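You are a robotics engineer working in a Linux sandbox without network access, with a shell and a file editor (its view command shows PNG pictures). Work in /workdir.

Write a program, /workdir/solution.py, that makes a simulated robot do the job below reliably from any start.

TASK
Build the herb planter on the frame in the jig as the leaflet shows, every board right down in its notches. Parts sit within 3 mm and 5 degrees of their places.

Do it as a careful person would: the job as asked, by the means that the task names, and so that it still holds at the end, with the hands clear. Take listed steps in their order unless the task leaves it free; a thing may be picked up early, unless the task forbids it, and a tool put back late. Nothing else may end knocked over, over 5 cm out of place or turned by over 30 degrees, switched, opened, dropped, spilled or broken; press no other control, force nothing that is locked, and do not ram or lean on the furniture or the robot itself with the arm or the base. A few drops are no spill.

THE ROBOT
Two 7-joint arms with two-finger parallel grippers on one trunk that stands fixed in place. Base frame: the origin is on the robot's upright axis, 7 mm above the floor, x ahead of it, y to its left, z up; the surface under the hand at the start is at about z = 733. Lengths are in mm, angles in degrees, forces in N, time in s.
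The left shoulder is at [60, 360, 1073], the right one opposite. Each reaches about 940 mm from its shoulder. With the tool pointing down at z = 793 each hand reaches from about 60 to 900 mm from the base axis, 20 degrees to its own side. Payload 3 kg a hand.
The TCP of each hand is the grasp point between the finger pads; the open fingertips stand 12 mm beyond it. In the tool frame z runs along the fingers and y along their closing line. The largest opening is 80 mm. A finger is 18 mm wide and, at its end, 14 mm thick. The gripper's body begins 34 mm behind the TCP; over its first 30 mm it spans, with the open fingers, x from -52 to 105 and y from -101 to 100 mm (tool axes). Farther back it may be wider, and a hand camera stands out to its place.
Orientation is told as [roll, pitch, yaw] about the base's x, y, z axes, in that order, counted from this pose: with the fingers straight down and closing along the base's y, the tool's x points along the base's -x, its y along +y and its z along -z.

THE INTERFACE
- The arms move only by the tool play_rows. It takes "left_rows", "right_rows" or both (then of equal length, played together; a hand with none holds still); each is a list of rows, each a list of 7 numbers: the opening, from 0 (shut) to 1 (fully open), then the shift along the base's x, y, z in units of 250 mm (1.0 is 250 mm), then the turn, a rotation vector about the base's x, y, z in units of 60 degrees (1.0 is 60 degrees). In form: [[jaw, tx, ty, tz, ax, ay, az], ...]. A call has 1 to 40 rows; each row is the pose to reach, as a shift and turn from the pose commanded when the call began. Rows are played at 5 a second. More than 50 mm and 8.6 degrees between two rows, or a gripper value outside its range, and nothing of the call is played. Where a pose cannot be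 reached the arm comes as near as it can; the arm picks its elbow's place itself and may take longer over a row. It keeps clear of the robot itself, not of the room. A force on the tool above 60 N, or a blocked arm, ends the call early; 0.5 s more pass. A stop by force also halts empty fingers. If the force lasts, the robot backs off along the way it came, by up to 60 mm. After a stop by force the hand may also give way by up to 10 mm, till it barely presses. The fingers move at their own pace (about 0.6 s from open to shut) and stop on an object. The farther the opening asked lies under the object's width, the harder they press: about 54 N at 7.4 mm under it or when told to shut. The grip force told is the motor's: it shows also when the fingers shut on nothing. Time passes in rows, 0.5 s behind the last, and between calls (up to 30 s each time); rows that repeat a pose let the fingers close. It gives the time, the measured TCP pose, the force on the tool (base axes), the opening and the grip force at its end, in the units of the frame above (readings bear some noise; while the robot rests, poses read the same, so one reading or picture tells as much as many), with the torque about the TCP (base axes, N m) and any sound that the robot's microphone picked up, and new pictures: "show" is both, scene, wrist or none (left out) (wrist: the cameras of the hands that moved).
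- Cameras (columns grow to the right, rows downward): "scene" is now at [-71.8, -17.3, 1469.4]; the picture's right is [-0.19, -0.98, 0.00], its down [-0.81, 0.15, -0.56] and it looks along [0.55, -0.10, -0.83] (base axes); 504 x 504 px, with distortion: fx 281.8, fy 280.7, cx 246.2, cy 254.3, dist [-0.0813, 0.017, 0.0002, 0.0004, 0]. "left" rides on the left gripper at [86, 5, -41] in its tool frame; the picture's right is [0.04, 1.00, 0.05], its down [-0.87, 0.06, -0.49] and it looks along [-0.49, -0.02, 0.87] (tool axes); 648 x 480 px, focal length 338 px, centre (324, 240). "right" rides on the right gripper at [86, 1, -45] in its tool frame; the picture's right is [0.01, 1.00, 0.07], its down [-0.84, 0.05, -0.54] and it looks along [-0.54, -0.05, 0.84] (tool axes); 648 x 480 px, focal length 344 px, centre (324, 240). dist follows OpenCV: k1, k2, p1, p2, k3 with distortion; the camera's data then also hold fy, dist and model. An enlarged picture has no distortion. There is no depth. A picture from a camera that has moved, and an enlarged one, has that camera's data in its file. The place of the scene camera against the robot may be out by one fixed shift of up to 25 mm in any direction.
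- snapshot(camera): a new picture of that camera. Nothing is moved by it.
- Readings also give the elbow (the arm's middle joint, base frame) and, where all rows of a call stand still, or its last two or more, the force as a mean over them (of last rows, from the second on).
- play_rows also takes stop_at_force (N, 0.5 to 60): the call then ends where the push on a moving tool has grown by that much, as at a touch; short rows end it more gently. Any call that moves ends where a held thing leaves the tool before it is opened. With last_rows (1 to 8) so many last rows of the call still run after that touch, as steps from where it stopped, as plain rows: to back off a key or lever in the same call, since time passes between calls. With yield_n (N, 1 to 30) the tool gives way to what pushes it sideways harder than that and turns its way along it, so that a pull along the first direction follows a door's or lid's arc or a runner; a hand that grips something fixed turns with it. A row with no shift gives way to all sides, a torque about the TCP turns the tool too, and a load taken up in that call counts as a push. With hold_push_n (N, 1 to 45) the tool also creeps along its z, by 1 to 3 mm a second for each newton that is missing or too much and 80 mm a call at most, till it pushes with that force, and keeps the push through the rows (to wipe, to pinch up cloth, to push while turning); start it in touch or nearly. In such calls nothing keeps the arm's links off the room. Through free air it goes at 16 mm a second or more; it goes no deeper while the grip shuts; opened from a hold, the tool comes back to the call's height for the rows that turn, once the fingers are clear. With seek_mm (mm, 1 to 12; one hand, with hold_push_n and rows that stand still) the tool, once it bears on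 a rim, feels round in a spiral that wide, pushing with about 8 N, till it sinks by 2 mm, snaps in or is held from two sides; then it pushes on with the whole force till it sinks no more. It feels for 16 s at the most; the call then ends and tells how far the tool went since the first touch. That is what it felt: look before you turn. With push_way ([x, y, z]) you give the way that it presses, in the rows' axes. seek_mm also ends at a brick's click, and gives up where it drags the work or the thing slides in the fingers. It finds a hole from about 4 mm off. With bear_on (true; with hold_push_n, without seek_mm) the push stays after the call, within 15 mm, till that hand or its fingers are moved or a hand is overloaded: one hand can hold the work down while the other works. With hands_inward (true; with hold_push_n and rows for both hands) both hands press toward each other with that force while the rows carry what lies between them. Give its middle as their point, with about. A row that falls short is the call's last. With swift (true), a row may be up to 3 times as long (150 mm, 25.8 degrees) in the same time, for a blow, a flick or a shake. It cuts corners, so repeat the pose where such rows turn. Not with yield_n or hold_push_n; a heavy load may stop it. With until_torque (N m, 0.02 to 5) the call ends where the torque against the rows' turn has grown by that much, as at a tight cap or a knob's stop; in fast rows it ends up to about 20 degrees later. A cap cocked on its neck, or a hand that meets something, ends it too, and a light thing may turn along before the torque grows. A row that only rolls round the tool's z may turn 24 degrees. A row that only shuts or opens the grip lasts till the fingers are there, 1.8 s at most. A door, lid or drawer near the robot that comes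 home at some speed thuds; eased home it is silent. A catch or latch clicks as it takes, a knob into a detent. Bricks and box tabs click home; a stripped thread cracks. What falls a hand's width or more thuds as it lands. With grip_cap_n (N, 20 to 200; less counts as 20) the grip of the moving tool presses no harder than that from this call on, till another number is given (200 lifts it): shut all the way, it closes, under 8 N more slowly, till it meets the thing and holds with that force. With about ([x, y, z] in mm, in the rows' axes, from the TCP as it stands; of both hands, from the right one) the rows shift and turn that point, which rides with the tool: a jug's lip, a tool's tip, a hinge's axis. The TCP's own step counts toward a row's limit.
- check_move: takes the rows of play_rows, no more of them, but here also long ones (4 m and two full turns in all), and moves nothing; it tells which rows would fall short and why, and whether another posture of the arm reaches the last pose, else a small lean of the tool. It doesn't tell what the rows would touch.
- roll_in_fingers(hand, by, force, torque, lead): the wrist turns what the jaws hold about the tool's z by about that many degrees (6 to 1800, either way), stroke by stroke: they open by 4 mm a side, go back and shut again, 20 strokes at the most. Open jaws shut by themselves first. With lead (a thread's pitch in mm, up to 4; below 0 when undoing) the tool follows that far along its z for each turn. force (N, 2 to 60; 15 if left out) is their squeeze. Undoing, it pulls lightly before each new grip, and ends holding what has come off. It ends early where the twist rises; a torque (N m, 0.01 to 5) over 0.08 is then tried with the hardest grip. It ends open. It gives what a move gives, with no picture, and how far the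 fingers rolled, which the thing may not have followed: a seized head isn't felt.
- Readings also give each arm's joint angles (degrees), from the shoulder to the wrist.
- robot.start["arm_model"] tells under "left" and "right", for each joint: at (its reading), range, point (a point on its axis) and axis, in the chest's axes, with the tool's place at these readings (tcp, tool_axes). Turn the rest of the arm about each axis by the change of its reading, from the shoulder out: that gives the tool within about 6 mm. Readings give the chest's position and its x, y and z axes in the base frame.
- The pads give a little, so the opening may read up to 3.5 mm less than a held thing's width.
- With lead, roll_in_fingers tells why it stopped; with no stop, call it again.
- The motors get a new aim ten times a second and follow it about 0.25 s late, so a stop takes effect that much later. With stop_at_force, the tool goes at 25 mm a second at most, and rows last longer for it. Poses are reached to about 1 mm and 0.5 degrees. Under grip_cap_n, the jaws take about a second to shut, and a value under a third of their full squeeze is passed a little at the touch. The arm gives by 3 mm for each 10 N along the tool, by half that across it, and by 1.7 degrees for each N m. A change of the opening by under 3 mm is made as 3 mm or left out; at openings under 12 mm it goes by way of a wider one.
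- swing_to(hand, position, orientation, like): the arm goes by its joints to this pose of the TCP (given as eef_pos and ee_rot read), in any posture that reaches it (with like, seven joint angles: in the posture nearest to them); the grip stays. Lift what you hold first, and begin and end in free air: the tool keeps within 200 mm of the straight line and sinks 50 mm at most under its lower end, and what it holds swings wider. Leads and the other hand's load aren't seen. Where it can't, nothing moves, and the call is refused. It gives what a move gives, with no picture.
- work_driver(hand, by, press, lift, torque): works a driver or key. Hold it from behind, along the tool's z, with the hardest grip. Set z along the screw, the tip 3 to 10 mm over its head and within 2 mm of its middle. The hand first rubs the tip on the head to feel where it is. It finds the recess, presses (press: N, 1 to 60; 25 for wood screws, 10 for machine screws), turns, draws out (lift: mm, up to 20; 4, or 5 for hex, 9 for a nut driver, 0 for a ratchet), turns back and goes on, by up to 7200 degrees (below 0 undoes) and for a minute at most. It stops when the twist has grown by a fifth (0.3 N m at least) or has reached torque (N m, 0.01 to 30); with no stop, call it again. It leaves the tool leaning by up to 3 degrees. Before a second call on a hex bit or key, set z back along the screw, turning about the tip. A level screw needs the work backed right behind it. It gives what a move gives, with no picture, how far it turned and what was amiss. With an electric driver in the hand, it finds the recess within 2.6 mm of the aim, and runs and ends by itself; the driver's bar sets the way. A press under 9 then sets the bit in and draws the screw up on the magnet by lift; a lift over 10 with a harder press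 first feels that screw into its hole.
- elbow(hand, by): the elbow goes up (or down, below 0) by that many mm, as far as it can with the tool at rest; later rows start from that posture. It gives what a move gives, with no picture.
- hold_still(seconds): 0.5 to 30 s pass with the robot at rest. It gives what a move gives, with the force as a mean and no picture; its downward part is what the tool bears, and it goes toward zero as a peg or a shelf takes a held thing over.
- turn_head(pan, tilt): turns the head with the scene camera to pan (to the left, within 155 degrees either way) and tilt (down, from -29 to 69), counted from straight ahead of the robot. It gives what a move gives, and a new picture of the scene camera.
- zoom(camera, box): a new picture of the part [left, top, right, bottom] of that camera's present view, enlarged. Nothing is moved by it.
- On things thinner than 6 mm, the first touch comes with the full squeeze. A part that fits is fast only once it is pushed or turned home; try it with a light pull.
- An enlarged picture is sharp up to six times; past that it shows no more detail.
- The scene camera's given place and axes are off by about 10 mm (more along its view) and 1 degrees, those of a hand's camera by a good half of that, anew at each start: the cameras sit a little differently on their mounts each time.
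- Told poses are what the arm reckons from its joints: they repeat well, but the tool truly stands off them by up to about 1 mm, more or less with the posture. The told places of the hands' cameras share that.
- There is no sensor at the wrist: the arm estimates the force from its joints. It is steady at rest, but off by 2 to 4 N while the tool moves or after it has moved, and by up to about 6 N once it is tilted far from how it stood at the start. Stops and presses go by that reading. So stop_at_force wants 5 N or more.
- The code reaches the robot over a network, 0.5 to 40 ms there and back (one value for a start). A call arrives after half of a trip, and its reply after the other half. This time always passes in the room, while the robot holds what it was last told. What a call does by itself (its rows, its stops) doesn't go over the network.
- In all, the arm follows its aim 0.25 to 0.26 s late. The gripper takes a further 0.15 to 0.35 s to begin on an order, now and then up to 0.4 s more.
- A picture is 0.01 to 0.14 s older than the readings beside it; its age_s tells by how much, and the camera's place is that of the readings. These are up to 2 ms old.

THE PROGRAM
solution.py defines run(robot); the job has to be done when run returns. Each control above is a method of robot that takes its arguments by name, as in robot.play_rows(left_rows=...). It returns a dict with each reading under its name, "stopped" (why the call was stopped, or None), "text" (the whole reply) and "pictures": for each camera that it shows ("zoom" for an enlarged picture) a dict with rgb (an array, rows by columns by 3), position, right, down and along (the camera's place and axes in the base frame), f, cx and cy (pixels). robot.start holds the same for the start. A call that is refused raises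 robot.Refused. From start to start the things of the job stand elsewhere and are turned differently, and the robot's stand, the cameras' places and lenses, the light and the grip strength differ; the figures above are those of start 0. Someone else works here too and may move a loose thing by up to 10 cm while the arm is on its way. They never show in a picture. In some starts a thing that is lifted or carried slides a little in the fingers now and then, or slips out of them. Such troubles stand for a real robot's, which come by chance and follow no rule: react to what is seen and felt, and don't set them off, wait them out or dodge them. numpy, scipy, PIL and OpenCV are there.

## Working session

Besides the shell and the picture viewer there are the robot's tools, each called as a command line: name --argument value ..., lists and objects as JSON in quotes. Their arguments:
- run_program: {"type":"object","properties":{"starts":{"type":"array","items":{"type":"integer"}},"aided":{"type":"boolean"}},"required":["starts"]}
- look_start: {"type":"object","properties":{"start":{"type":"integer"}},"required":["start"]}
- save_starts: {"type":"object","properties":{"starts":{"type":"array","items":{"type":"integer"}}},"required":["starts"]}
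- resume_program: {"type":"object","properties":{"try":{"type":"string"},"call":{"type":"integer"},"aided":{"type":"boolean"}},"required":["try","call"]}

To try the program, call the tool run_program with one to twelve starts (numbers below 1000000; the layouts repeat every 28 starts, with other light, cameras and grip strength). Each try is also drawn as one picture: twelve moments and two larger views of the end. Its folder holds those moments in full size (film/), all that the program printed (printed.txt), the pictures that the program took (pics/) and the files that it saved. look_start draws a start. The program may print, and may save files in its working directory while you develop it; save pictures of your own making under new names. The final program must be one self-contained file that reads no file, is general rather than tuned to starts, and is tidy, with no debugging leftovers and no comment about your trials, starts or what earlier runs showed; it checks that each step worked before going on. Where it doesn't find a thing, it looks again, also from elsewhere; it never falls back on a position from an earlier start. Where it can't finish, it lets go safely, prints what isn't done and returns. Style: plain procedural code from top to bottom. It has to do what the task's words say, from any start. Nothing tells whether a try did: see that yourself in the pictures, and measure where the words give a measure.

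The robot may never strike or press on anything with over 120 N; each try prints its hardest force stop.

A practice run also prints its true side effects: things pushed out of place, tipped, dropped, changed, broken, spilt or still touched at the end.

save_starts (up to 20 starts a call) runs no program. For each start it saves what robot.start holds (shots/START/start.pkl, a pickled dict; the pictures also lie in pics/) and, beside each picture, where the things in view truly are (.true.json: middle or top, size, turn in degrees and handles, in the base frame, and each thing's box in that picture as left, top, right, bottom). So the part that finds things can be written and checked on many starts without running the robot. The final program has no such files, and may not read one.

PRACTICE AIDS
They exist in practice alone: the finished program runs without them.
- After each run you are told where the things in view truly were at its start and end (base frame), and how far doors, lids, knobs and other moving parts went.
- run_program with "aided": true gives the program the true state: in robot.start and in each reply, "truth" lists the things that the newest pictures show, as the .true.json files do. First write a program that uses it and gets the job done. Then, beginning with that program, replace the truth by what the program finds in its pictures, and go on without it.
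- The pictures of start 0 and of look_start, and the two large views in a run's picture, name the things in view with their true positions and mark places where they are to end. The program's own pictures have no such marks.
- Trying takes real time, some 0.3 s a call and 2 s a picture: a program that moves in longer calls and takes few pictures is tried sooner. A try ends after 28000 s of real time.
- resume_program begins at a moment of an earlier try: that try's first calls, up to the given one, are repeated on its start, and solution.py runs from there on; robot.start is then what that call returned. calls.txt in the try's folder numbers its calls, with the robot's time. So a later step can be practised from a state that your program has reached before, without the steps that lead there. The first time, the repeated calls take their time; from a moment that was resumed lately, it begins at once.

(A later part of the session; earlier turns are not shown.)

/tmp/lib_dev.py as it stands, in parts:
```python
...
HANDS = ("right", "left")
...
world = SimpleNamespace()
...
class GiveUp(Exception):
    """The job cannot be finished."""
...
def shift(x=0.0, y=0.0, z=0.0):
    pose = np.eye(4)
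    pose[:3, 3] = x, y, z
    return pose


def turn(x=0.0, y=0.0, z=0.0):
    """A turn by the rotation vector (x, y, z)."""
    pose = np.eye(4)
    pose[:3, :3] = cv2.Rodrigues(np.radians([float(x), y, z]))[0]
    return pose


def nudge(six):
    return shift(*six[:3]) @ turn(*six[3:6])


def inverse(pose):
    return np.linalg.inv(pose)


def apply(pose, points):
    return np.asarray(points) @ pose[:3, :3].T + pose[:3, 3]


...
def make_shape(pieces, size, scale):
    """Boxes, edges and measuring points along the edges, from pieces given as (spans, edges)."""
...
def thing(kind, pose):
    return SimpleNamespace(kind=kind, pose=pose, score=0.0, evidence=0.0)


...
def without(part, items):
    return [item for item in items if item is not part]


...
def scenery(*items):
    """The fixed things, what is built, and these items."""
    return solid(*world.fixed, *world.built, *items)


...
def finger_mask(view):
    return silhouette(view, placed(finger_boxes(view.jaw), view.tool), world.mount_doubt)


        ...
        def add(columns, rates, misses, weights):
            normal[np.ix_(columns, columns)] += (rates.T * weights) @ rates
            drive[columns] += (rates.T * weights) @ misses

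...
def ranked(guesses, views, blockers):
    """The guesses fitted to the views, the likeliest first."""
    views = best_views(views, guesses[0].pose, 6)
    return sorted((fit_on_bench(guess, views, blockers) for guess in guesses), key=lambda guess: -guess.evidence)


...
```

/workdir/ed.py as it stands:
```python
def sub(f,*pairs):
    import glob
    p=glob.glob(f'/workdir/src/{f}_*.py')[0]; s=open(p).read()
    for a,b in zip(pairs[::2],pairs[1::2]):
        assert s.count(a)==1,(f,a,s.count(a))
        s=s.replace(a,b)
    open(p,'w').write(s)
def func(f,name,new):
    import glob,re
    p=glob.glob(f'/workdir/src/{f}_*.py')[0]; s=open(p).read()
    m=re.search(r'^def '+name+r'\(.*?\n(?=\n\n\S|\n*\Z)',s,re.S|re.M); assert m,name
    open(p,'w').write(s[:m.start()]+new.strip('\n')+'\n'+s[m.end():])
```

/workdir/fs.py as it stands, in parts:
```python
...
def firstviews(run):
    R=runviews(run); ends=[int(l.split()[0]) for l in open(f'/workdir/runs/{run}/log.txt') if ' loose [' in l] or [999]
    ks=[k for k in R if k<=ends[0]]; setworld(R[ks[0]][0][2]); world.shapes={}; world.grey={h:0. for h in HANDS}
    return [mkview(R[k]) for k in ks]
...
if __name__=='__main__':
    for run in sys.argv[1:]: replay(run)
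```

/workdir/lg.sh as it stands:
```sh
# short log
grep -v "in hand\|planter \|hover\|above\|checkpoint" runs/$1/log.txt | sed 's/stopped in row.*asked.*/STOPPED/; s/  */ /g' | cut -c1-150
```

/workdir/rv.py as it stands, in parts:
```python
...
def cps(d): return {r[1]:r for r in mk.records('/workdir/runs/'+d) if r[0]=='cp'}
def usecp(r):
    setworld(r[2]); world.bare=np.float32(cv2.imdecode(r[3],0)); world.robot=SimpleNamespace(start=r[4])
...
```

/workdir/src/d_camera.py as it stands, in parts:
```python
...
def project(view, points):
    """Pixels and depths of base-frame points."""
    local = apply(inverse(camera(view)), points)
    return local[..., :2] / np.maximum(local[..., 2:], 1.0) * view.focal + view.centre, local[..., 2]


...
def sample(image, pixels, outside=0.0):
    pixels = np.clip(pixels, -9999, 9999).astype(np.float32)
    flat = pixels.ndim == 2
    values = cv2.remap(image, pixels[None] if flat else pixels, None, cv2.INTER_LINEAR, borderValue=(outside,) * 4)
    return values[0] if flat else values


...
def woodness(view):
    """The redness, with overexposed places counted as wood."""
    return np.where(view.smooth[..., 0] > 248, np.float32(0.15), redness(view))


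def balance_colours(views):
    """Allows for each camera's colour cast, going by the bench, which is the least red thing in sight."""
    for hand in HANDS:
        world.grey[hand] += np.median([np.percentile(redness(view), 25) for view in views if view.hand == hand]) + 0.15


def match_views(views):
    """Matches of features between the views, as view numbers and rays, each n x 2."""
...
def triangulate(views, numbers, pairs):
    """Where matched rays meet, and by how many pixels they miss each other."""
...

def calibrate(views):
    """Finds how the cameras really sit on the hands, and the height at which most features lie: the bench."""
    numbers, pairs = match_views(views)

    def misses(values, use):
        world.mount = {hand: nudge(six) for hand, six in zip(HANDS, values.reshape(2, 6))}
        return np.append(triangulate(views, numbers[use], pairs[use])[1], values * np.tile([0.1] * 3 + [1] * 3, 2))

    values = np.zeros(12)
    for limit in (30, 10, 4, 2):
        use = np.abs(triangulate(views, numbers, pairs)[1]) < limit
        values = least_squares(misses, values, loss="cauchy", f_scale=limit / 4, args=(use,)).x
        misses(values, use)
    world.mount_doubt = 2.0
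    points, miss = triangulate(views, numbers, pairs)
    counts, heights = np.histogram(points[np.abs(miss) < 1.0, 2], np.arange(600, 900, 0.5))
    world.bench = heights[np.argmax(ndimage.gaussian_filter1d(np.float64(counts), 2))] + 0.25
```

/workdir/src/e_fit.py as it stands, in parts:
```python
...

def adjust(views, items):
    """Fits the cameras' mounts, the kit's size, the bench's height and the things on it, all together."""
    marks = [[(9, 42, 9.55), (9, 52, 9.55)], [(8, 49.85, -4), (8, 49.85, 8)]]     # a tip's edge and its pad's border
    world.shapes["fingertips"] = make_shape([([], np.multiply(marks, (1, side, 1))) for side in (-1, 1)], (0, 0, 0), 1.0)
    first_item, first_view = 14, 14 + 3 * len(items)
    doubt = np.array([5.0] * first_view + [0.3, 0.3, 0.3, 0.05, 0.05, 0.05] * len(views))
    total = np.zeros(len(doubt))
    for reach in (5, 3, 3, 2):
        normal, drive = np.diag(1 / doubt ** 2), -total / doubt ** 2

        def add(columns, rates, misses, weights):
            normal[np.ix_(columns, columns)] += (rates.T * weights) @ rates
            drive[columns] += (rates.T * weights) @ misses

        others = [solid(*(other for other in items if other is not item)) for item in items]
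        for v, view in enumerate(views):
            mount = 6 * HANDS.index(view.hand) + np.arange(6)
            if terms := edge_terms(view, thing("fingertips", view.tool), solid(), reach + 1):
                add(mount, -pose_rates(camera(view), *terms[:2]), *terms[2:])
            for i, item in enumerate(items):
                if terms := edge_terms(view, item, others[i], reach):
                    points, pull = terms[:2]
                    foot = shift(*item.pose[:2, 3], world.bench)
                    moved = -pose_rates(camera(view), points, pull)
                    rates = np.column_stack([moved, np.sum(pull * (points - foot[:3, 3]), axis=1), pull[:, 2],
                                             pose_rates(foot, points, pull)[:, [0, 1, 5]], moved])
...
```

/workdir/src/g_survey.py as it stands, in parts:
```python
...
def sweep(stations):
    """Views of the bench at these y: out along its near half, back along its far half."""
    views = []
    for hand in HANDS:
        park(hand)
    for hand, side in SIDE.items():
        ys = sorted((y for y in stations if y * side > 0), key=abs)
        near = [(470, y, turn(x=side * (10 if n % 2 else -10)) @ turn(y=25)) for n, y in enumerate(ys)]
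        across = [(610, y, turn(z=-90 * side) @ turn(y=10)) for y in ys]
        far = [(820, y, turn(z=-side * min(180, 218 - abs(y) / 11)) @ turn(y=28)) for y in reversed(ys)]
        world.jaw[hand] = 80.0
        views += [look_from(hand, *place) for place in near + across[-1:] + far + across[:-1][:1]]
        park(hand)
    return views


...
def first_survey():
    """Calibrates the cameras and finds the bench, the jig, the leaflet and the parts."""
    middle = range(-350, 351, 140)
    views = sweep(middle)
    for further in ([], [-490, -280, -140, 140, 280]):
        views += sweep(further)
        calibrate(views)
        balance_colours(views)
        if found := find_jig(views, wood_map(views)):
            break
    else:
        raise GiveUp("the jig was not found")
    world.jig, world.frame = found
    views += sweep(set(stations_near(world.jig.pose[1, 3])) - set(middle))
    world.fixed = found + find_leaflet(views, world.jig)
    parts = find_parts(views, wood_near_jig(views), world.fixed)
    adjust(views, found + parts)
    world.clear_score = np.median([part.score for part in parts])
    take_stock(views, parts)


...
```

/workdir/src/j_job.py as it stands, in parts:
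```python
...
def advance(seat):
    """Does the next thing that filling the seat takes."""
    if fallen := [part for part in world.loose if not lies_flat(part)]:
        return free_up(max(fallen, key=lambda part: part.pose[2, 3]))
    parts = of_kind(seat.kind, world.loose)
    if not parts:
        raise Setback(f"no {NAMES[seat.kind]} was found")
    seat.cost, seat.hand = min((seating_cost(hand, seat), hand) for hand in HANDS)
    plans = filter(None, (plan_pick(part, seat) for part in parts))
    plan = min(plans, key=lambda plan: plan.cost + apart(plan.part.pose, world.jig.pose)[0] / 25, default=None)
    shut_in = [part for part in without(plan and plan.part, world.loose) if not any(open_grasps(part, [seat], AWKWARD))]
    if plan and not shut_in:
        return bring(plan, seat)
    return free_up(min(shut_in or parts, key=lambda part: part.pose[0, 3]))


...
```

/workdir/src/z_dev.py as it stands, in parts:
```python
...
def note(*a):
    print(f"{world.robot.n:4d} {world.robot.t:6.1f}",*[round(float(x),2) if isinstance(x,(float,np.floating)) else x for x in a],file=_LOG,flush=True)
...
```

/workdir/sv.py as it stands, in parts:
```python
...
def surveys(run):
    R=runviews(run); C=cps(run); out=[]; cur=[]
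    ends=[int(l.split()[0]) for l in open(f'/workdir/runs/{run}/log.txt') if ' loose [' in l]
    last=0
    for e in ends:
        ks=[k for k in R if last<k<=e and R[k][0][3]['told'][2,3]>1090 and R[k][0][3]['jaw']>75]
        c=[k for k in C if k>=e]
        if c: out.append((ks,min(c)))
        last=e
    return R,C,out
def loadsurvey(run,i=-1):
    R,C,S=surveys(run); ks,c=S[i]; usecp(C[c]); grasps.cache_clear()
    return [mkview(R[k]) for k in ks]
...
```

```bash
cd /workdir && cat > e6.py <<'EOF'
from ed import *
func('d','calibrate','''
def mount_by_fingers(views):
    """The shift of this camera on its bracket, told by where the fingertips' dark pads and white backs show."""
    view, mount = views[0], world.mount[views[0].hand]
    light = np.log(np.median([v.smooth[..., 1] for v in views], axis=0) + 4)
    light -= np.median(light)

    def shown(outward, forward):
        points = [(8.5, side * (view.jaw / 2 + y), z) for side in (-1, 1) for y in outward for z in forward]
        local = apply(inverse(world.bracket[view.hand] @ mount), points) - trials[:, None]
        return np.clip(sample(light, local[..., :2] / local[..., 2:] * view.focal + view.centre), -0.6, 0.3).mean(axis=1)

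    for span in (9, 1.5):
        trials = np.array(list(itertools.product(np.linspace(-span, span, 25), repeat=3)))
        pad, finger, beyond = (3, 6, 8.5, 9.4), (9.1, 8, 6, 3), (10, 11, 13)
        match = shown((10.3, 11, 12), finger) - 2 * shown(pad, finger) + shown(pad, beyond)
        mount = mount @ shift(*trials[match > match.max() - 0.02].mean(axis=0))
    note('fingers',view.hand,mount[:3,3],mount[:3,3]-world.mount[view.hand][:3,3],match.max()) #DBG
    return mount[:3, 3]


def calibrate(views):
    """Finds how the cameras really sit on the hands, and the bench's height."""
    numbers, pairs = match_views(views)
    expected, stiffness = np.zeros((2, 6)), np.tile([0.1] * 3 + [1.0] * 3, (2, 1))

    def misses(values, use):
        values = values.reshape(2, 6)
        world.mount = {hand: nudge(six) for hand, six in zip(HANDS, values)}
        return np.append(triangulate(views, numbers[use], pairs[use])[1], (values - expected) * stiffness)

    values = np.zeros(12)
    for limit in (30, 10, 4, 2):
        use = np.abs(triangulate(views, numbers, pairs)[1]) < limit
        if limit == 2:
            expected[:, :3] = [mount_by_fingers([view for view in views if view.hand == hand]) for hand in HANDS]
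            stiffness[:, :3] = 20
        values = least_squares(misses, values, loss="cauchy", f_scale=limit / 4, args=(use,)).x
        misses(values, use)
''')
EOF
cat > e6b.py <<'EOF'
from ed import *
s=open('src/d_camera.py').read()
i=s.index('def calibrate(')
s=s[:i]+'''def calibrate(views):
    """Finds how the cameras really sit on the hands, and the bench's height."""
    numbers, pairs = match_views(views)
    mounts = np.zeros((2, 6))

    def misses(values, free, use):
        mounts[:, free] = values.reshape(2, -1)
        world.mount = {hand: nudge(six) for hand, six in zip(HANDS, mounts)}
        return np.append(triangulate(views, numbers[use], pairs[use])[1], mounts * [0.1, 0.1, 0.1, 1, 1, 1])

    def solve(free, limit):
        use = np.abs(triangulate(views, numbers, pairs)[1]) < limit
        best = least_squares(misses, mounts[:, free].flatten(), loss="cauchy", f_scale=limit / 4, args=(free, use))
        misses(best.x, free, use)

    for limit in (30, 10, 4, 2):
        solve(slice(0, 6), limit)
    for limit in (4, 2):
        mounts[:, :3] = [mount_by_fingers([view for view in views if view.hand == hand]) for hand in HANDS]
        solve(slice(3, 6), limit)
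    world.mount_doubt = 2.0
    points, miss = triangulate(views, numbers, pairs)
    heights = []
    for v, view in enumerate(views):
        if len(own := points[(numbers[:, 0] == v) & (np.abs(miss) < 1.5)]):
            heights += list(own[sample(woodness(view), project(view, own)[0]) < -0.05, 2])
    counts, levels = np.histogram(heights, np.arange(600, 900, 0.5))
    world.bench = levels[np.argmax(ndimage.gaussian_filter1d(np.float64(counts), 2))] + 0.25
'''
open('src/d_camera.py','w').write(s)
sub('g','''        calibrate(views)
        balance_colours(views)
''','''        balance_colours(views)
        calibrate(views)
''','world.jaw[hand] = 80.0','world.jaw[hand] = 62.0')
sub('e','''    marks = [[(9, 42, 9.55), (9, 52, 9.55)], [(8, 49.85, -4), (8, 49.85, 8)]]     # a tip's edge and its pad's border
    world.shapes["fingertips"] = make_shape([([], np.multiply(marks, (1, side, 1))) for side in (-1, 1)], (0, 0, 0), 1.0)
''','','thing("fingertips", view.tool)','fingertips(view)','''def adjust(''','''def fingertips(view):
    """The edges of the tips and the borders of their pads."""
    marks = np.add([[(9, 2, 9.55), (9, 12, 9.55)], [(8, 9.85, -4), (8, 9.85, 8)]], (0, view.jaw / 2, 0))
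    world.shapes["fingertips"] = make_shape([([], marks * (1, side, 1)) for side in (-1, 1)], (0, 0, 0), 1.0)
    return thing("fingertips", view.tool)


def adjust(''')
EOF
python e6.py && python e6b.py && sed -i 's/for run in sys.argv\[1:\]: replay(run)/for run in sys.argv[1:]: replay(run,False)/' fs.py
(python fs.py 021_start{45,40,97,66,28,37} > /tmp/a.txt 2>&1 &  python fs.py 021_start{47,42,43,46,39,72} > /tmp/b.txt 2>&1; wait); cat /tmp/a.txt /tmp/b.txt | sed -E 's/np.float64//g; s/  */ /g; s/([0-9]\.[0-9]{3})[0-9]+/\1/g' | awk '/^==/{n=0} /^fingers/{n++; if(n>2) next} {print}'
```

```text
== 021_start45
fingers right [-5.6 2.25 4.52] [ 0.15 -0.36 -1.08] 1.334
fingers left [-2.73 -1.48 3.14] [ 1.09 0.94 -2.57] 1.366
 before bench 0.2 scale 0.994 [-5.5 2.1 4.5 -0. 0. 0.4] [-2.5 -1.4 3.1 -0.4 0.2 -0.2]
 after bench -0.1 scale 1.000 [-5.3 2.3 5.6 -0. -0. 0.5] [-2.5 -0.9 4. -0.1 0.2 -0.2]
loose [3, 6, 6, 2, 2] [0.8 0.82 0.83] 0.737 0
 err max [0.98 0.68 0.49] mean [-0.03 0.04 0.43] 3
== 021_start40
fingers right [-0.59 0.91 -4.73] [ 0.25 -0.58 0.9 ] 1.233
fingers left [ 5.58 -0.55 -5.11] [-0.05 0.18 -0.62] 1.422
 before bench 2.2 scale 0.991 [-0.5 0.8 -4.7 0.1 -0. -0.1] [ 5.6 -0.6 -5.1 0.5 -0.6 -0.5]
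 after bench 1.2 scale 0.997 [-0.5 1.2 -3.8 0.2 -0. 0. ] [ 5.7 -0.2 -4. 0.6 -0.6 -0.5]
loose [3, 6, 6, 2, 2] [0.79 0.8 0.8 ] 0.671 0
 err max [1.24 1.54 1. ] mean [0.46 0.42 0.93] 3
== 021_start97
fingers right [-3. 0.56 6.72] [ 1.1 0.33 -2.28] 1.382
fingers left [-2.18 -0.09 -1.97] [ 0.78 -0.13 -2.95] 1.268
 before bench 1.2 scale 0.983 [-2.9 0.6 6.8 -0.1 -0.5 -0.1] [-1.9 -0.3 -1.9 -0.5 0.6 0.1]
 after bench -1.0 scale 0.999 [-3.1 0.8 8.1 -0.1 -0.5 0. ] [-1.8 -0.3 -1.2 -0.4 0.6 0.3]
loose [3, 6, 6, 2, 2] [0.82 0.82 0.85] 0.705 0
 err max [1.25 0.8 0.85] mean [-0.59 0.13 -0.72] 3
== 021_start66
fingers right [-3.73 3.16 -2.18] [ 0.21 0.25 -2.27] 1.316
fingers left [ 4.84 -3.25 4.04] [ 0.1 0.55 -0.89] 1.242
 before bench 1.2 scale 0.994 [-3.7 3. -2.1 -0. -0.2 -0.2] [ 4.9 -3.2 4. -0.1 0.3 -0.5]
 after bench -0.5 scale 1.001 [-3.9 3. -0.9 0. -0.1 -0.2] [ 5. -3.1 4.6 -0.1 0.3 -0.5]
loose [3, 6, 6, 2, 2] [0.81 0.83 0.84] 0.754 0
 err max [1.43 1.13 0.31] mean [ 0.46 -0.38 -0.07] 3
== 021_start28
fingers right [-0.13 -1.64 -7.52] [-0.31 -0.45 -1.34] 1.434
fingers left [-3.46 -9.18 -5.96] [-0.76 0.49 -2.26] 1.219
 before bench 2.2 scale 0.995 [-0.2 -1.8 -7.5 -0.1 -0. 0.2] [-3.6 -9.2 -5.9 0.2 -0.2 0.5]
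 after bench 0.5 scale 1.001 [-0.3 -1.7 -6.4 -0.1 0. 0.2] [-3.8 -8.9 -5.3 0.3 -0.2 0.5]
loose [3, 6, 6, 2, 2] [0.79 0.79 0.79] 0.707 0
 err max [0.74 0.68 0.89] mean [ 0.06 -0.13 0.45] 3
== 021_start37
fingers right [-2.68 -2.43 2.69] [ 0.42 -1.38 0.13] 1.071
fingers left [-3.43 -0.4 4.15] [-0.26 -0.51 -1.05] 1.346
 before bench 0.8 scale 0.995 [-2.6 -2.7 2.8 -0.2 -0.3 -0.3] [-3.5 -0.6 4.2 -0.1 -0.5 -0.4]
 after bench -0.6 scale 0.997 [-2.5 -2.2 4. -0. -0.3 -0.3] [-3.5 -0.1 5.1 0.1 -0.5 -0.3]
loose [3, 6, 6, 2, 2] [0.77 0.79 0.8 ] 0.704 0
 err max [0.72 0.86 0.78] mean [-0.27 0.42 -0.55] 3
== 021_start47
fingers right [-7.47 2.64 -6.11] [ 0.5 -0.4 -2.81] 1.332
fingers left [ 2.35 -0.08 12.1 ] [-0.28 0.68 -2.65] 1.468
 before bench 1.2 scale 0.997 [-7.4 2.4 -6. 0.4 0. 0. ] [ 2.4 -0.2 12.1 0.2 -0.2 -0.1]
 after bench -0.2 scale 1.002 [-7.4 2.9 -5.1 0.5 0.1 0.1] [ 2.5 0.3 13. 0.5 -0.2 -0. ]
loose [3, 6, 6, 2, 2] [0.72 0.75 0.76] 0.738 0
 err max [1.35 1.44 0.5 ] mean [ 0.25 -0.39 -0.35] 3
== 021_start42
fingers right [-0.64 2.93 9.2 ] [ 0.92 1.53 -5.81] 1.041
fingers left [-4.72 -0.54 -5.15] [ 1.2 1.06 -6.74] 1.267
 before bench 1.8 scale 0.999 [-0.6 2.9 9.2 -0.3 -0.4 -0.2] [-4.3 -0.8 -5. -0.1 0.3 0.3]
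 after bench -0.1 scale 1.001 [-0.6 3.3 10.2 -0.2 -0.5 -0.2] [-4.2 -0.5 -4.3 0. 0.3 0.4]
FALLEN short [627.14 -8.78 752.85] [-0. -0. -1.] 0.820 301.976
loose [3, 6, 6, 2, 2] [0.72 0.78 0.8 ] 0.805 0
 err max [1.43 2.15 0.42] mean [ 0.64 -0.49 -0.23] 3
== 021_start43
fingers right [ 2.28 -5.71 1.61] [ 1.36 -1.45 -5.83] 0.510
fingers left [ 0.03 -1.81 3.61] [-0.19 0.96 -1.02] 1.204
 before bench 0.8 scale 0.993 [ 3.7 -7.5 0.1 -0.2 -0.5 -0.7] [-0. -1.7 3.6 -0.3 0.2 -0.4]
 after bench 0.9 scale 0.998 [ 2.4 -8.1 2.9 -0.2 -0.4 -0.7] [ 0.1 -1.4 4.1 -0.2 0.2 -0.3]
FALLEN short [698.02 128.92 770.06] [-0. -0. -1.] 0.683 236.029
FALLEN long [ 653.85 -394.75 770.06] [-0. -0. -1.] 0.579 128.136
FALLEN long [ 645.21 -291.94 770.06] [-0. 0. 1.] 0.600 140.414
FALLEN short [ 655.86 -345.6 770.06] [ 0. -0. -1.] 0.606 126.231
FALLEN strip [ 435.59 -243.99 762.38] [-0. -0.04 1. ] 0.566 77.173
FALLEN strip [ 573.39 -477.6 764.76] [-0.02 -0.04 1. ] 0.507 38.991
loose [0, 6, 4, 2, 2] [0.51 0.57 0.58] 0.671 0
Traceback (most recent call last):
 File "/workdir/fs.py", line 34, in <module>
 for run in sys.argv[1:]: replay(run,False)
 ~~~~~~^^^^^^^^^^^
 File "/workdir/fs.py", line 28, in replay
 E=[min((p.pose[:3,3]-t['centre'] for p in world.loose if p.kind==NAME[t['name']]),key=np.linalg.norm) for t in T if 'strip' not in t['name']]
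 ~~~^^^^^^^^^^^^^^^^^^^^^^^^^^^^^^^^^^^^^^^^^^^^^^^^^^^^^^^^^^^^^^^^^^^^^^^^^^^^^^^^^^^^^^^^^^^^^^^
ValueError: min() iterable argument is empty
```

```bash
cd /workdir && cat > t24.py <<'EOF'
from fs import *
run,h='021_start43','right'
V=[v for v in firstviews(run) if v.hand==h][:8]; C=cps(run); usecp(C[min(C)])
ims=[np.uint8(np.median([v.rgb for v in V],axis=0)),V[0].rgb.copy(),V[3].rgb.copy(),V[5].rgb.copy()]
for e in world.shapes[fingertips(V[0]).kind].edges:
    p=project(V[0],apply(V[0].tool,e))[0]
    cv2.line(ims[0],tuple(p[0].round().astype(int)),tuple(p[1].round().astype(int)),(255,0,0),1)
Image.fromarray(np.vstack([np.hstack([a[260:] for a in ims[i:i+2]]) for i in(0,2)])).save('/tmp/v2.png')
EOF
python t24.py
```

```text
(no output)
```

View /tmp/v2.png

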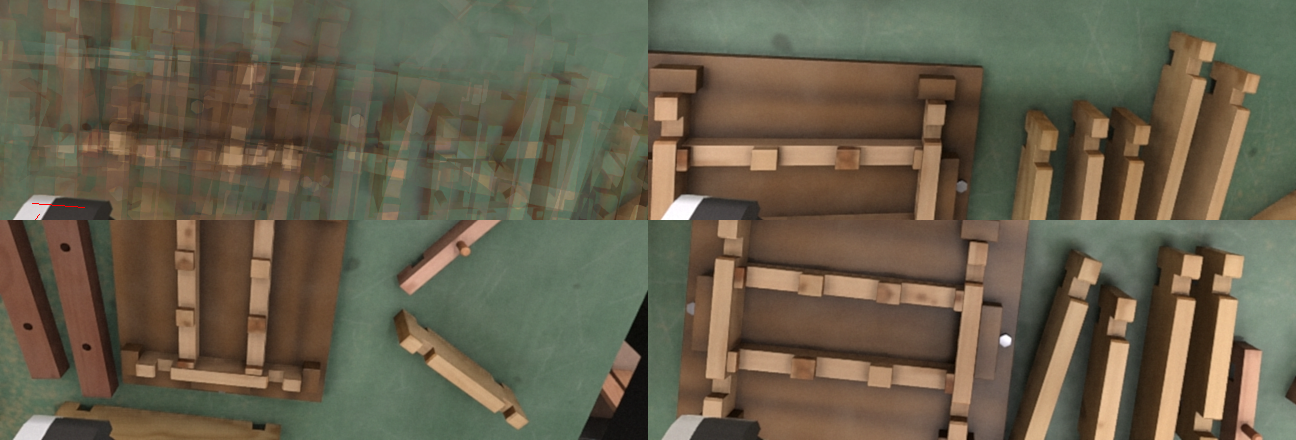

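```bash
cd /workdir && cat > e7.py <<'EOF'
from ed import *
sub('d','''    """The shift of this camera on its bracket, told by where the fingertips' dark pads and white backs show."""''',
'''    """This camera's shift on its bracket, told by the fingertips' dark pads and white backs; None if they don't show."""''',
'points = [(8.5, side','points = [(8, side','(9.1, 8, 6, 3), (10, 11, 13)','(9.9, 9, 7, 4), (10.8, 12, 14)',
'    return mount[:3, 3]\n','    return mount[:3, 3] if match.max() > 0.95 else None\n',
'''    mounts = np.zeros((2, 6))

    def misses(values, free, use):
        mounts[:, free] = values.reshape(2, -1)
''','''    mounts, free = np.zeros((2, 6)), np.ones((2, 6), bool)

    def misses(values, use):
        mounts[free] = values
''','''    def solve(free, limit):
        use = np.abs(triangulate(views, numbers, pairs)[1]) < limit
        best = least_squares(misses, mounts[:, free].flatten(), loss="cauchy", f_scale=limit / 4, args=(free, use))
        misses(best.x, free, use)

    for limit in (30, 10, 4, 2):
        solve(slice(0, 6), limit)
    for limit in (4, 2):
        mounts[:, :3] = [mount_by_fingers([view for view in views if view.hand == hand]) for hand in HANDS]
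        solve(slice(3, 6), limit)
''','''    def solve(*limits):
        for limit in limits:
            use = np.abs(triangulate(views, numbers, pairs)[1]) < limit
            misses(least_squares(misses, mounts[free], loss="cauchy", f_scale=limit / 4, args=(use,)).x, use)

    solve(30, 10, 4, 2)
    for n, hand in enumerate(HANDS):
        if (place := mount_by_fingers([view for view in views if view.hand == hand])) is not None:
            mounts[n, :3], free[n, :3] = place, False
    solve(4, 2)
''')
sub('g','''    world.clear_score = np.median([part.score for part in parts])
''','''    if not parts:
        raise GiveUp("no parts were found")
    world.clear_score = np.median([ranked([part], views, scenery(*without(part, parts)))[0].score for part in parts])
''','turn(z=-90 * side) @ turn(y=10)','turn(z=-90 * side) @ turn(y=0)')
sub('g','turn(z=-90 * side) @ turn(y=0)','turn(z=-90 * side)')
EOF
python e7.py; sed -i "s/\[3\]\['jaw'\]>75/[3]['jaw']>59/" sv.py
(python fs.py 021_start{43,40,39} > /tmp/a.txt 2>&1 &  python fs.py 021_start{42,46,72} > /tmp/b.txt 2>&1; wait); cat /tmp/a.txt /tmp/b.txt | sed -E 's/np.float64//g; s/  */ /g; s/([0-9]\.[0-9]{3})[0-9]+/\1/g'; bash lg.sh 021_start40 | cut -c1-140
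```

```text
== 021_start43
fingers right [ 1.16 -4.8 4.21] [ 0.24 -0.54 -3.23] 0.510
fingers left [-0.02 -1.89 4.47] [-0.24 0.88 -0.16] 1.202
 before bench -0.8 scale 1.002 [ 1. -3.8 7.2 0.7 -0.2 -0.5] [-0. -1.9 4.5 -0.2 0.2 -0.4]
 after bench -0.3 scale 1.002 [ 1.3 -4.5 6. 0.6 -0.2 -0.5] [-0. -1.4 4.2 -0.2 0.2 -0.4]
loose [3, 6, 6, 2, 2] [0.74 0.77 0.79] 0.817 0
 err max [0.93 1.24 0.73] mean [-0.22 -0.4 -0.23] 3
== 021_start40
fingers right [-0.62 0.79 -3.85] [ 0.22 -0.69 1.78] 1.244
fingers left [ 5.64 -0.61 -4.17] [0.01 0.12 0.32] 1.417
 before bench 1.2 scale 0.990 [-0.6 0.8 -3.8 0.2 -0. -0.1] [ 5.6 -0.6 -4.2 0.5 -0.6 -0.5]
 after bench 1.1 scale 0.997 [-0.5 1.2 -3.8 0.2 -0. 0. ] [ 5.6 -0.2 -4. 0.6 -0.6 -0.5]
loose [3, 6, 6, 2, 2] [0.79 0.8 0.8 ] 0.859 0
 err max [1.26 1.54 0.97] mean [0.46 0.42 0.9 ] 3
== 021_start39
fingers right [ 1.28 -3.12 -16.03] [ 0.67 -0.61 -1.73] 1.379
fingers left [-3.01 -5.76 7.84] [-0.63 -0.08 -0.78] 1.414
 before bench 0.2 scale 0.996 [ 1.3 -3.1 -16. -0.7 0.2 -0.6] [-3. -5.8 7.8 -0.1 0.8 -0.2]
 after bench -0.1 scale 1.001 [ 1.3 -2.8 -15.7 -0.5 0.2 -0.6] [-3.2 -5.5 7.6 -0. 0.8 -0.2]
loose [3, 6, 6, 2, 2] [0.79 0.8 0.81] 0.856 0
 err max [0.59 1.3 0.6 ] mean [0.22 0.23 0.07] 3
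== 021_start42
fingers right [-0.58 2.94 9.97] [ 0.98 1.54 -5.05] 1.037
fingers left [-4.7 -0.58 -4.24] [ 1.22 1.02 -5.83] 1.269
 before bench 1.2 scale 0.999 [-0.6 2.9 10. -0.3 -0.5 -0.2] [-4.7 -0.6 -4.2 -0. 0.4 0.3]
 after bench -0.1 scale 1.001 [-0.6 3.3 10.2 -0.2 -0.5 -0.2] [-4.2 -0.5 -4.3 0. 0.3 0.4]
FALLEN short [627.13 -8.77 752.85] [ 0. -0. -1.] 0.820 301.967
FALLEN long [585.93 244.53 740.62] [-0. -1. 0.] 0.716 181.061
loose [3, 6, 6, 2, 2] [0.72 0.78 0.8 ] 0.876 0
 err max [1.43 2.16 0.42] mean [ 0.64 -0.48 -0.23] 3
== 021_start46
fingers right [-1.32 -0.14 0.89] [ 0.31 -0.15 1.36] 1.287
fingers left [ 1.99 -7.21 -8.41] [ 0.16 0.11 -0.14] 1.250
 before bench 0.2 scale 0.996 [-1.3 -0.1 0.9 -0.3 -0.6 0.5] [ 2. -7.2 -8.4 0.3 0.1 0. ]
 after bench 0.5 scale 1.000 [-1.3 0.1 0.9 -0.2 -0.6 0.5] [ 2.2 -7.2 -8.5 0.4 0. 0. ]
loose [3, 6, 6, 2, 2] [0.82 0.84 0.85] 0.866 0
 err max [0.97 0.39 0.14] mean [ 0.14 -0.07 0.11] 3
== 021_start72
fingers right [0.88 1.83 2.46] [ 0.45 -0.59 -1.77] 1.303
fingers left [ 7.18 -1.25 6.34] [ 0.38 0.52 -1.13] 1.292
 before bench 0.2 scale 0.992 [ 0.9 1.8 2.5 -0.1 -0.6 0.2] [ 7.2 -1.3 6.3 -0.4 -0.1 -0.1]
 after bench 0.3 scale 0.998 [ 0.9 1.9 2.8 -0.1 -0.6 0.3] [ 7.2 -1. 6.1 -0.4 -0. -0.1]
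loose [3, 6, 6, 2, 2] [0.78 0.82 0.82] 0.844 0
 err max [0.83 0.8 0.34] mean [-0.13 -0.28 0.17] 3
 47 70.7 FALLEN long [777.27 406.34 753.91] [-0. -1. 0.] 0.82 221.92
 47 70.7 loose [3, 6, 6, 2, 2] [0.79 0.8 0.8 ] 0.72 0
 47 70.7 SLIDE right cap [ 873.53 -127.54 777.49] [ 0.56 -0.31 -0.77] [-8.66 -5. 0. ]
 51 107.9 confirm cap [-0.86 0.44 -0. 0. -0. 0.14] 0.79 False
 53 111.6 feel [ 0.62 0.61 3.52 0.04 -0.25 -0.22] [3.1, 2.0, 7.6] None
 54 112.9 slid [ 1.58 1.11 7.2 0.05 -0.37 0.05] [3.3, 2.9, 11.5] None
 56 114.6 confirm cap [-1.25 -1.81 -0. 0. -0. 0.12] 0.5 False
 56 114.6 SETBACK things are not where they were
 101 172.5 FALLEN cap [ 816.33 -125.27 754.24] [ 0.01 -0.05 1. ] 0.65 96.6
 101 172.5 FALLEN short [ 540.59 -443.44 751.43] [-0. 1. 0.01] 0.77 205.99
 101 172.5 FALLEN long [777.46 405.82 755.4 ] [-0. 1. 0.03] 0.67 128.69
 101 172.5 FALLEN short [ 576.5 -493.88 762.91] [ 0. -0.01 1. ] 0.78 191.66
 101 172.5 loose [2, 6, 6, 2, 2] [0.62 0.65 0.66] 0.72 0
 101 172.5 PICK right short 2 [ 576.5 -493.88 762.91] grip [-1.44 0. 14.18] jaw 29.38 cost 1.76 False
 103 191.9 confirm short [ 0.2 -0.99 0.01 0. 0. -0.23] 0.6 True
 105 195.6 feel [-0.28 -0.34 -0.03 -0.13 0.04 -0.2 ] [-0.4, -1.1, 2.7] None
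 106 196.9 grip 13.3 13.38 64.1 [-0.5, -1.4, 2.5]
 108 198.2 SET DOWN [ 449.29 -508.37 778.12]
 110 203.6 feel [ 0.31 -0.23 1.18 -0.02 0.09 -0.03] [-0.4, -0.4, 3.9] None
 112 206.0 PICK left long 1 [777.46 405.82 755.4 ] grip [-21.99 0. 7.81] jaw 53.66 cost 5.83 True
 116 213.9 confirm long [-1.18 0.33 -0. -0. 0. 0.19] 0.65 False
 118 217.6 feel [-0.08 0.05 -0.02 0.01 -0.06 -0.06] [1.4, -0.1, -0.6] None
 119 219.4 grip 36.6 37.66 64.0 [0.5, -0.6, -0.3]
 120 220.8 HAND OVER [468.01 5.52 977.74] [547.02 -10.74 982.95] 3.85
 125 227.7 seen by taker [ 2.34 -0.67 -0.21 -0.69 0.61 -0.35] 0.77
 127 230.9 feel [ 0.38 0.05 -0.28 -0.12 -0.16 -0.15] [-5.9, -0.1, -1.5] None
 128 232.4 grip 13.3 13.38 63.8 [-5.6, -0.6, -0.9]
 132 238.7 SET DOWN [ 391.49 -389.47 780.97]
 134 246.4 feel [ 0.81 0.47 0.83 -0.26 0.18 -0.04] [-1.5, -1.6, 3.7] None
 136 249.3 PICK right cap 2 [ 816.33 -125.27 754.24] grip [-23.24 0. 5.56] jaw 38.68 cost 5.03 False
 138 253.1 confirm cap [-0.08 -0.94 -0.02 0.02 0. -0.33] 0.81 False
 140 256.8 feel [ 0.33 0.84 0.02 0.07 -0.12 -0.14] [-2.1, -0.5, 1.5] None
 141 258.1 grip 27.8 28.68 64.1 [-1.6, -0.7, 0.6]
 143 259.4 SET DOWN [ 519.41 -578.11 767.77]
 146 266.6 feel [ 0.99 0.51 17.23 0.01 0.1 0.11] [-2.0, -0.6, 0.3] STOPPED
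 148 267.9 SET DOWN [ 519.49 -578.08 767.77]
 150 271.7 feel [ 0.31 -0.12 16.93 0.01 -0.66 0.14] [-1.3, -0.9, 1.2] STOPPED
 152 273.0 SET DOWN [ 519.57 -578.07 767.65]
 154 276.6 feel [ 0.63 0.27 17.35 0.19 -0.02 -0.44] [-2.2, -1.4, 0.3] STOPPED
 157 281.7 feel [-0.03 -0.41 35.59 0.03 -0. -0.01] [-2.4, -1.3, 1.9] STOPPED
 159 286.7 END 0
```

```bash
cd /workdir && cat > t26.py <<'EOF'
from sv import *
V=loadsurvey('021_start40'); p=np.array([535,-619,world.bench+11.5]); ims=[]
for i,v in enumerate(V):
    px,d=project(v,p)
    if 0<px[0]<648 and 0<px[1]<480:
        x,y=px.astype(int); print(i,v.hand,px,v.rgb[y,x],woodness(v)[y,x],finger_mask(v)[y,x])
        im=v.rgb.copy(); cv2.circle(im,(x,y),30,(255,0,255),2); ims.append(cv2.resize(im,None,fx=.6,fy=.6,interpolation=cv2.INTER_AREA))
while len(ims)%3: ims.append(ims[0]*0)
Image.fromarray(np.vstack([np.hstack(ims[i:i+3]) for i in range(0,len(ims),3)])).save('/tmp/v2.png')
EOF
python t26.py
```

```text
3 right [232.3  209.98] [239 179 132] 0.17071201 False
5 right [439.09 424.14] [69 57 51] 0.05870919 True
6 right [533.17 437.52] [185 163 143] 0.0074113607 True
```

```bash
cd /workdir && f(){ bash lg.sh $1 | awk -v a=$2 -v b=$3 '$1>=a && $1<=b' | grep -v "confirm\|feel\| grip [0-9]"; echo; }; f 021_start97 113 177; f 021_start46 200 222; f 021_start28 483 503; f 021_start66 420 440;  f 021_start42 53 60
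```

```text
 113 185.6 loose [3, 6, 6, 2, 2] [0.64 0.68 0.7 ] 0.62 0
 113 185.6 PICK right slat 2 [ 819.59 -286.61 740.33] grip [ 0. 0. 14.15] jaw 52.92 cost 5.27 True
 130 219.2 SEATED slat 0 [ 0.31 0.29 -0.15] [ 0.19 -0.02 -0.5 ] 0.8
 130 219.2 PICK right slat 2 [ 804.84 -379.74 740.33] grip [-0. 0. 7.12] jaw 52.92 cost 2.92 True
 147 241.0 SEATED slat 1 [0.14 0.21 0.1 ] [ 0.42 0.16 -0.07] 0.83
 147 241.0 PICK right slat 2 [ 926.72 -417.83 740.33] grip [26.57 -0. 26.9 ] jaw 52.92 cost 14.69 False
 157 255.9 SET DOWN [ 383.81 -366.65 750.56]
 157 255.9 DETOUR [-4.5, 71.5, -7.0, 50.9, 42.0, 42.9, 107.8] [ 383.81 -366.65 805.56] [array([297.89, 9.9 , 45.47]), array([698.73, 41.74, 155.48])]
 158 257.7 SWING [-3.2, 52.0, -11.2, 54.1, 36.6, 58.0, 117.1]
 162 272.2 WOUND right [-88.1, -29.9, 109.4, 163.2, 147.9, 25.3, 64.2] [ 383.81 -366.65 805.56] [299.84 14.84 -45.47]
 164 274.3 WOUND right [-109.4, -14.5, 119.5, 159.9, 161.4, 17.4, 33.9] [ 383.81 -366.65 805.56] [299.84 14.84 -45.47]
 167 279.9 WOUND right [-116.9, -29.7, 133.0, 158.2, 161.6, 29.0, 44.4] [ 383.1 -366.6 751.2] [312.21 24.1 -45.6 ]
 168 281.0 WOUND right [-109.0, -18.2, 121.0, 160.1, 159.6, 20.0, 38.9] [ 383.1 -366.6 796.2] [301.03 16.45 -46. ]
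 168 281.0 PICK left slat 2 [ 418.96 -367. 740.33] grip [ 8.78 0. 17.31] jaw 52.92 cost 7.97 True
 169 285.0 WOUND right [-129.2, 7.3, 117.9, 155.9, 18.7, 50.7, 30.8] [ 383.19 -366.63 874.06] [317.71 53.24 -69.8 ]
 171 289.5 WOUND right [-123.8, 26.1, 134.8, 155.7, -44.2, 71.8, -27.5] [ 383.19 -366.63 951.9 ] [303.25 61.15 -5.14]
 173 292.8 SHORT [ -0.09 -0.07 -26.8 ] [ 0.03 -0.16 -43.05] [-135.4, 56.3, 138.8, 172.2, -72.2, 62.3, -81.4] [165.95 23.14 138.2 ] 
 173 292.8 SWING [-135.4, 56.3, 138.8, 172.2, -72.2, 62.3, -81.4]
 177 303.0 SHORT [-5.1 56.03 17.24] [-0.15 0.79 8.6 ] [52.0, 52.8, 17.7, 74.7, -28.5, 54.0, -92.7] [704.57 59.44 -64.52] 
 177 303.0 SETBACK the left hand was stopped: out of reach

 207 325.9 HAND OVER [425. -5.59 976.14] [502.88 10.54 981.1 ] 2.38
 208 328.4 WOUND right [-60.6, 20.1, 102.5, 146.1, 59.1, 16.9, -16.8] [425. -5.59 976.14] [372.24 33.76 -15.56]
 212 332.0 seen by taker [ 0.36 0.2 0.03 0.29 -0.47 -0.16] 0.73
 216 337.7 WOUND right [-74.0, 8.8, 114.7, 144.3, 73.3, 26.9, -25.4] [425.12 -5.59 976.1 ] [372.34 33.73 -15.6 ]
 217 339.4 WOUND right [-99.7, 27.5, 131.9, 152.3, 41.0, 27.2, -2.8] [ 425.12 -69.17 1039.81] [346.62 42.64 -26.35]
 218 340.3 WOUND right [-99.7, 27.4, 131.9, 152.3, 41.1, 27.2, -2.9] [ 425.15 -69.3 1039.86] [346.56 42.69 -26.27]
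 218 340.3 SWING [-99.7, 27.4, 131.9, 152.3, 41.1, 27.2, -2.9]
 220 345.0 SET DOWN [451.55 -0.24 779.07]

 483 716.4 built slat (np.float64(1.5684068911962359), np.float64(0.7695913851137957)) 0.77 27.81
 483 716.4 built slat (np.float64(1.7634835778631888), np.float64(0.867339244537264)) 0.75 52.16
 483 716.4 built slat (np.float64(1.5711690092035115), np.float64(0.88426086894273)) 0.83 39.7
 483 716.4 built long (np.float64(1.843315460344201), np.float64(0.35285619858020917)) 0.72 105.03
 483 716.4 built long (np.float64(2.3464742248378303), np.float64(1.423899632942769)) 0.63 65.97
 483 716.4 built short (np.float64(1.3000094814329228), np.float64(0.4351647981742221)) 0.59 60.1
 483 716.4 built short (np.float64(1.3647397518565483), np.float64(0.22460226785624876)) 0.6 54.41
 483 716.4 built long (np.float64(2.4054382620624035), np.float64(0.25885499984975135)) 0.63 81.98
 483 716.4 built long (np.float64(2.0448841913866835), np.float64(0.9931636839040392)) 0.59 65.58
 483 716.4 built short (np.float64(1.1049958897696377), np.float64(0.33182791800265693)) 0.57 47.79
 483 716.4 built short (np.float64(1.9509712248276174), np.float64(0.1823850602361464)) 0.54 31.7
 483 716.4 built long (np.float64(2.0440207519186058), np.float64(0.627525242980027)) 0.71 168.21
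 483 716.4 built long (np.float64(1.608014618464398), np.float64(0.5196335126727469)) 0.71 157.5
 483 716.4 built short (np.float64(1.6716826425098428), np.float64(1.071682920006964)) 0.66 149.09
 483 716.4 built short (np.float64(1.1609209342256603), np.float64(0.8415402776836527)) 0.65 160.17
 483 716.4 loose [0, 0, 0, 2, 2] [0.77 0.77 0.8 ] 0.75 15
 483 716.4 PICK right strip 1 [730.97 46.43 740.8 ] grip [-24.27 0. 7.11] jaw 36.47 cost 6.57 True
 490 731.5 HAND OVER [465.73 -5.03 963.45] [540.58 4.68 963.1 ] 3.64
 491 734.9 WOUND right [-39.1, 11.1, 77.1, 138.7, 69.5, 26.2, -25.7] [465.73 -5.03 963.45] [404.78 35.87 -14.37]
 495 738.5 seen by taker [ 0.18 -1.55 1.81 0.04 -0.28 -0.92] 0.6
 499 744.5 WOUND right [-39.2, 10.9, 77.0, 138.6, 69.2, 26.8, -25.1] [465.72 -4.9 964.4 ] [404.47 35.75 -14.36]
 500 746.2 WOUND right [-37.9, -21.2, 60.8, 141.7, 78.5, 60.2, -26.2] [ 465.49 -68.61 1027.97] [379.67 43.78 -23.23]
 501 747.1 WOUND right [-37.9, -21.2, 60.8, 141.7, 78.4, 60.1, -26.2] [ 465.4 -68.4 1028.28] [379.63 43.79 -23.29]
 501 747.1 SWING [-37.9, -21.2, 60.8, 141.7, 78.4, 60.1, -26.2]

 424 633.6 SEATED short 14 [ 0.74 -0.38 0.07] [-0.47 0.04 -0.11] 0.78
 424 633.6 PICK right strip 2 [ 667.53 -186.79 741.9 ] grip [-32.24 0. -3.87] jaw 29.66 cost 3.4 True
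 437 654.2 DETOUR [30.2, 65.5, 12.6, 34.3, -28.4, 91.6, -56.9] [719.46 86.39 906.11] [array([677.17, 54.31, 0.59]), array([772.94, 104.89, 148.78])]
 438 655.4 SHORT [ -1.01 -1.4 -50.6 ] [ 0.1 -0.08 0.16] [33.9, 65.6, 2.8, 29.3, -19.8, 95.1, -60.2] [730.04 99.99 16.95] 
 438 655.4 SWING [33.9, 65.6, 2.8, 29.3, -19.8, 95.1, -60.2]

 53 77.5 loose [3, 6, 6, 2, 2] [0.7 0.78 0.8 ] 0.68 0
 53 77.5 SLIDE right cap [ 875.98 -202.18 759.11] [ 0.53 -0.36 -0.77] [-23.29 -86.93 0. ]
 58 106.2 SHORT [ 1.6 1.02 10.98] [-0.03 -0.46 0.3 ] [10.9, 71.1, 4.6, 57.4, -61.2, 36.6, -88.4] [692.91 34.64 43.13] 
 59 110.8 slid [ 1.89 3.85 6.8 0.11 -0.92 0.03] [3.8, 1.9, 25.2] None
 60 112.5 SHORT [ -1.91 -1.25 -11.4 ] [ 0.16 0.37 -0.15] [5.2, 56.2, 1.3, 78.3, -64.4, 28.2, -86.1] [642.41 27.52 39.11] 
 60 112.5 SETBACK the right hand was stopped: out of reach
```

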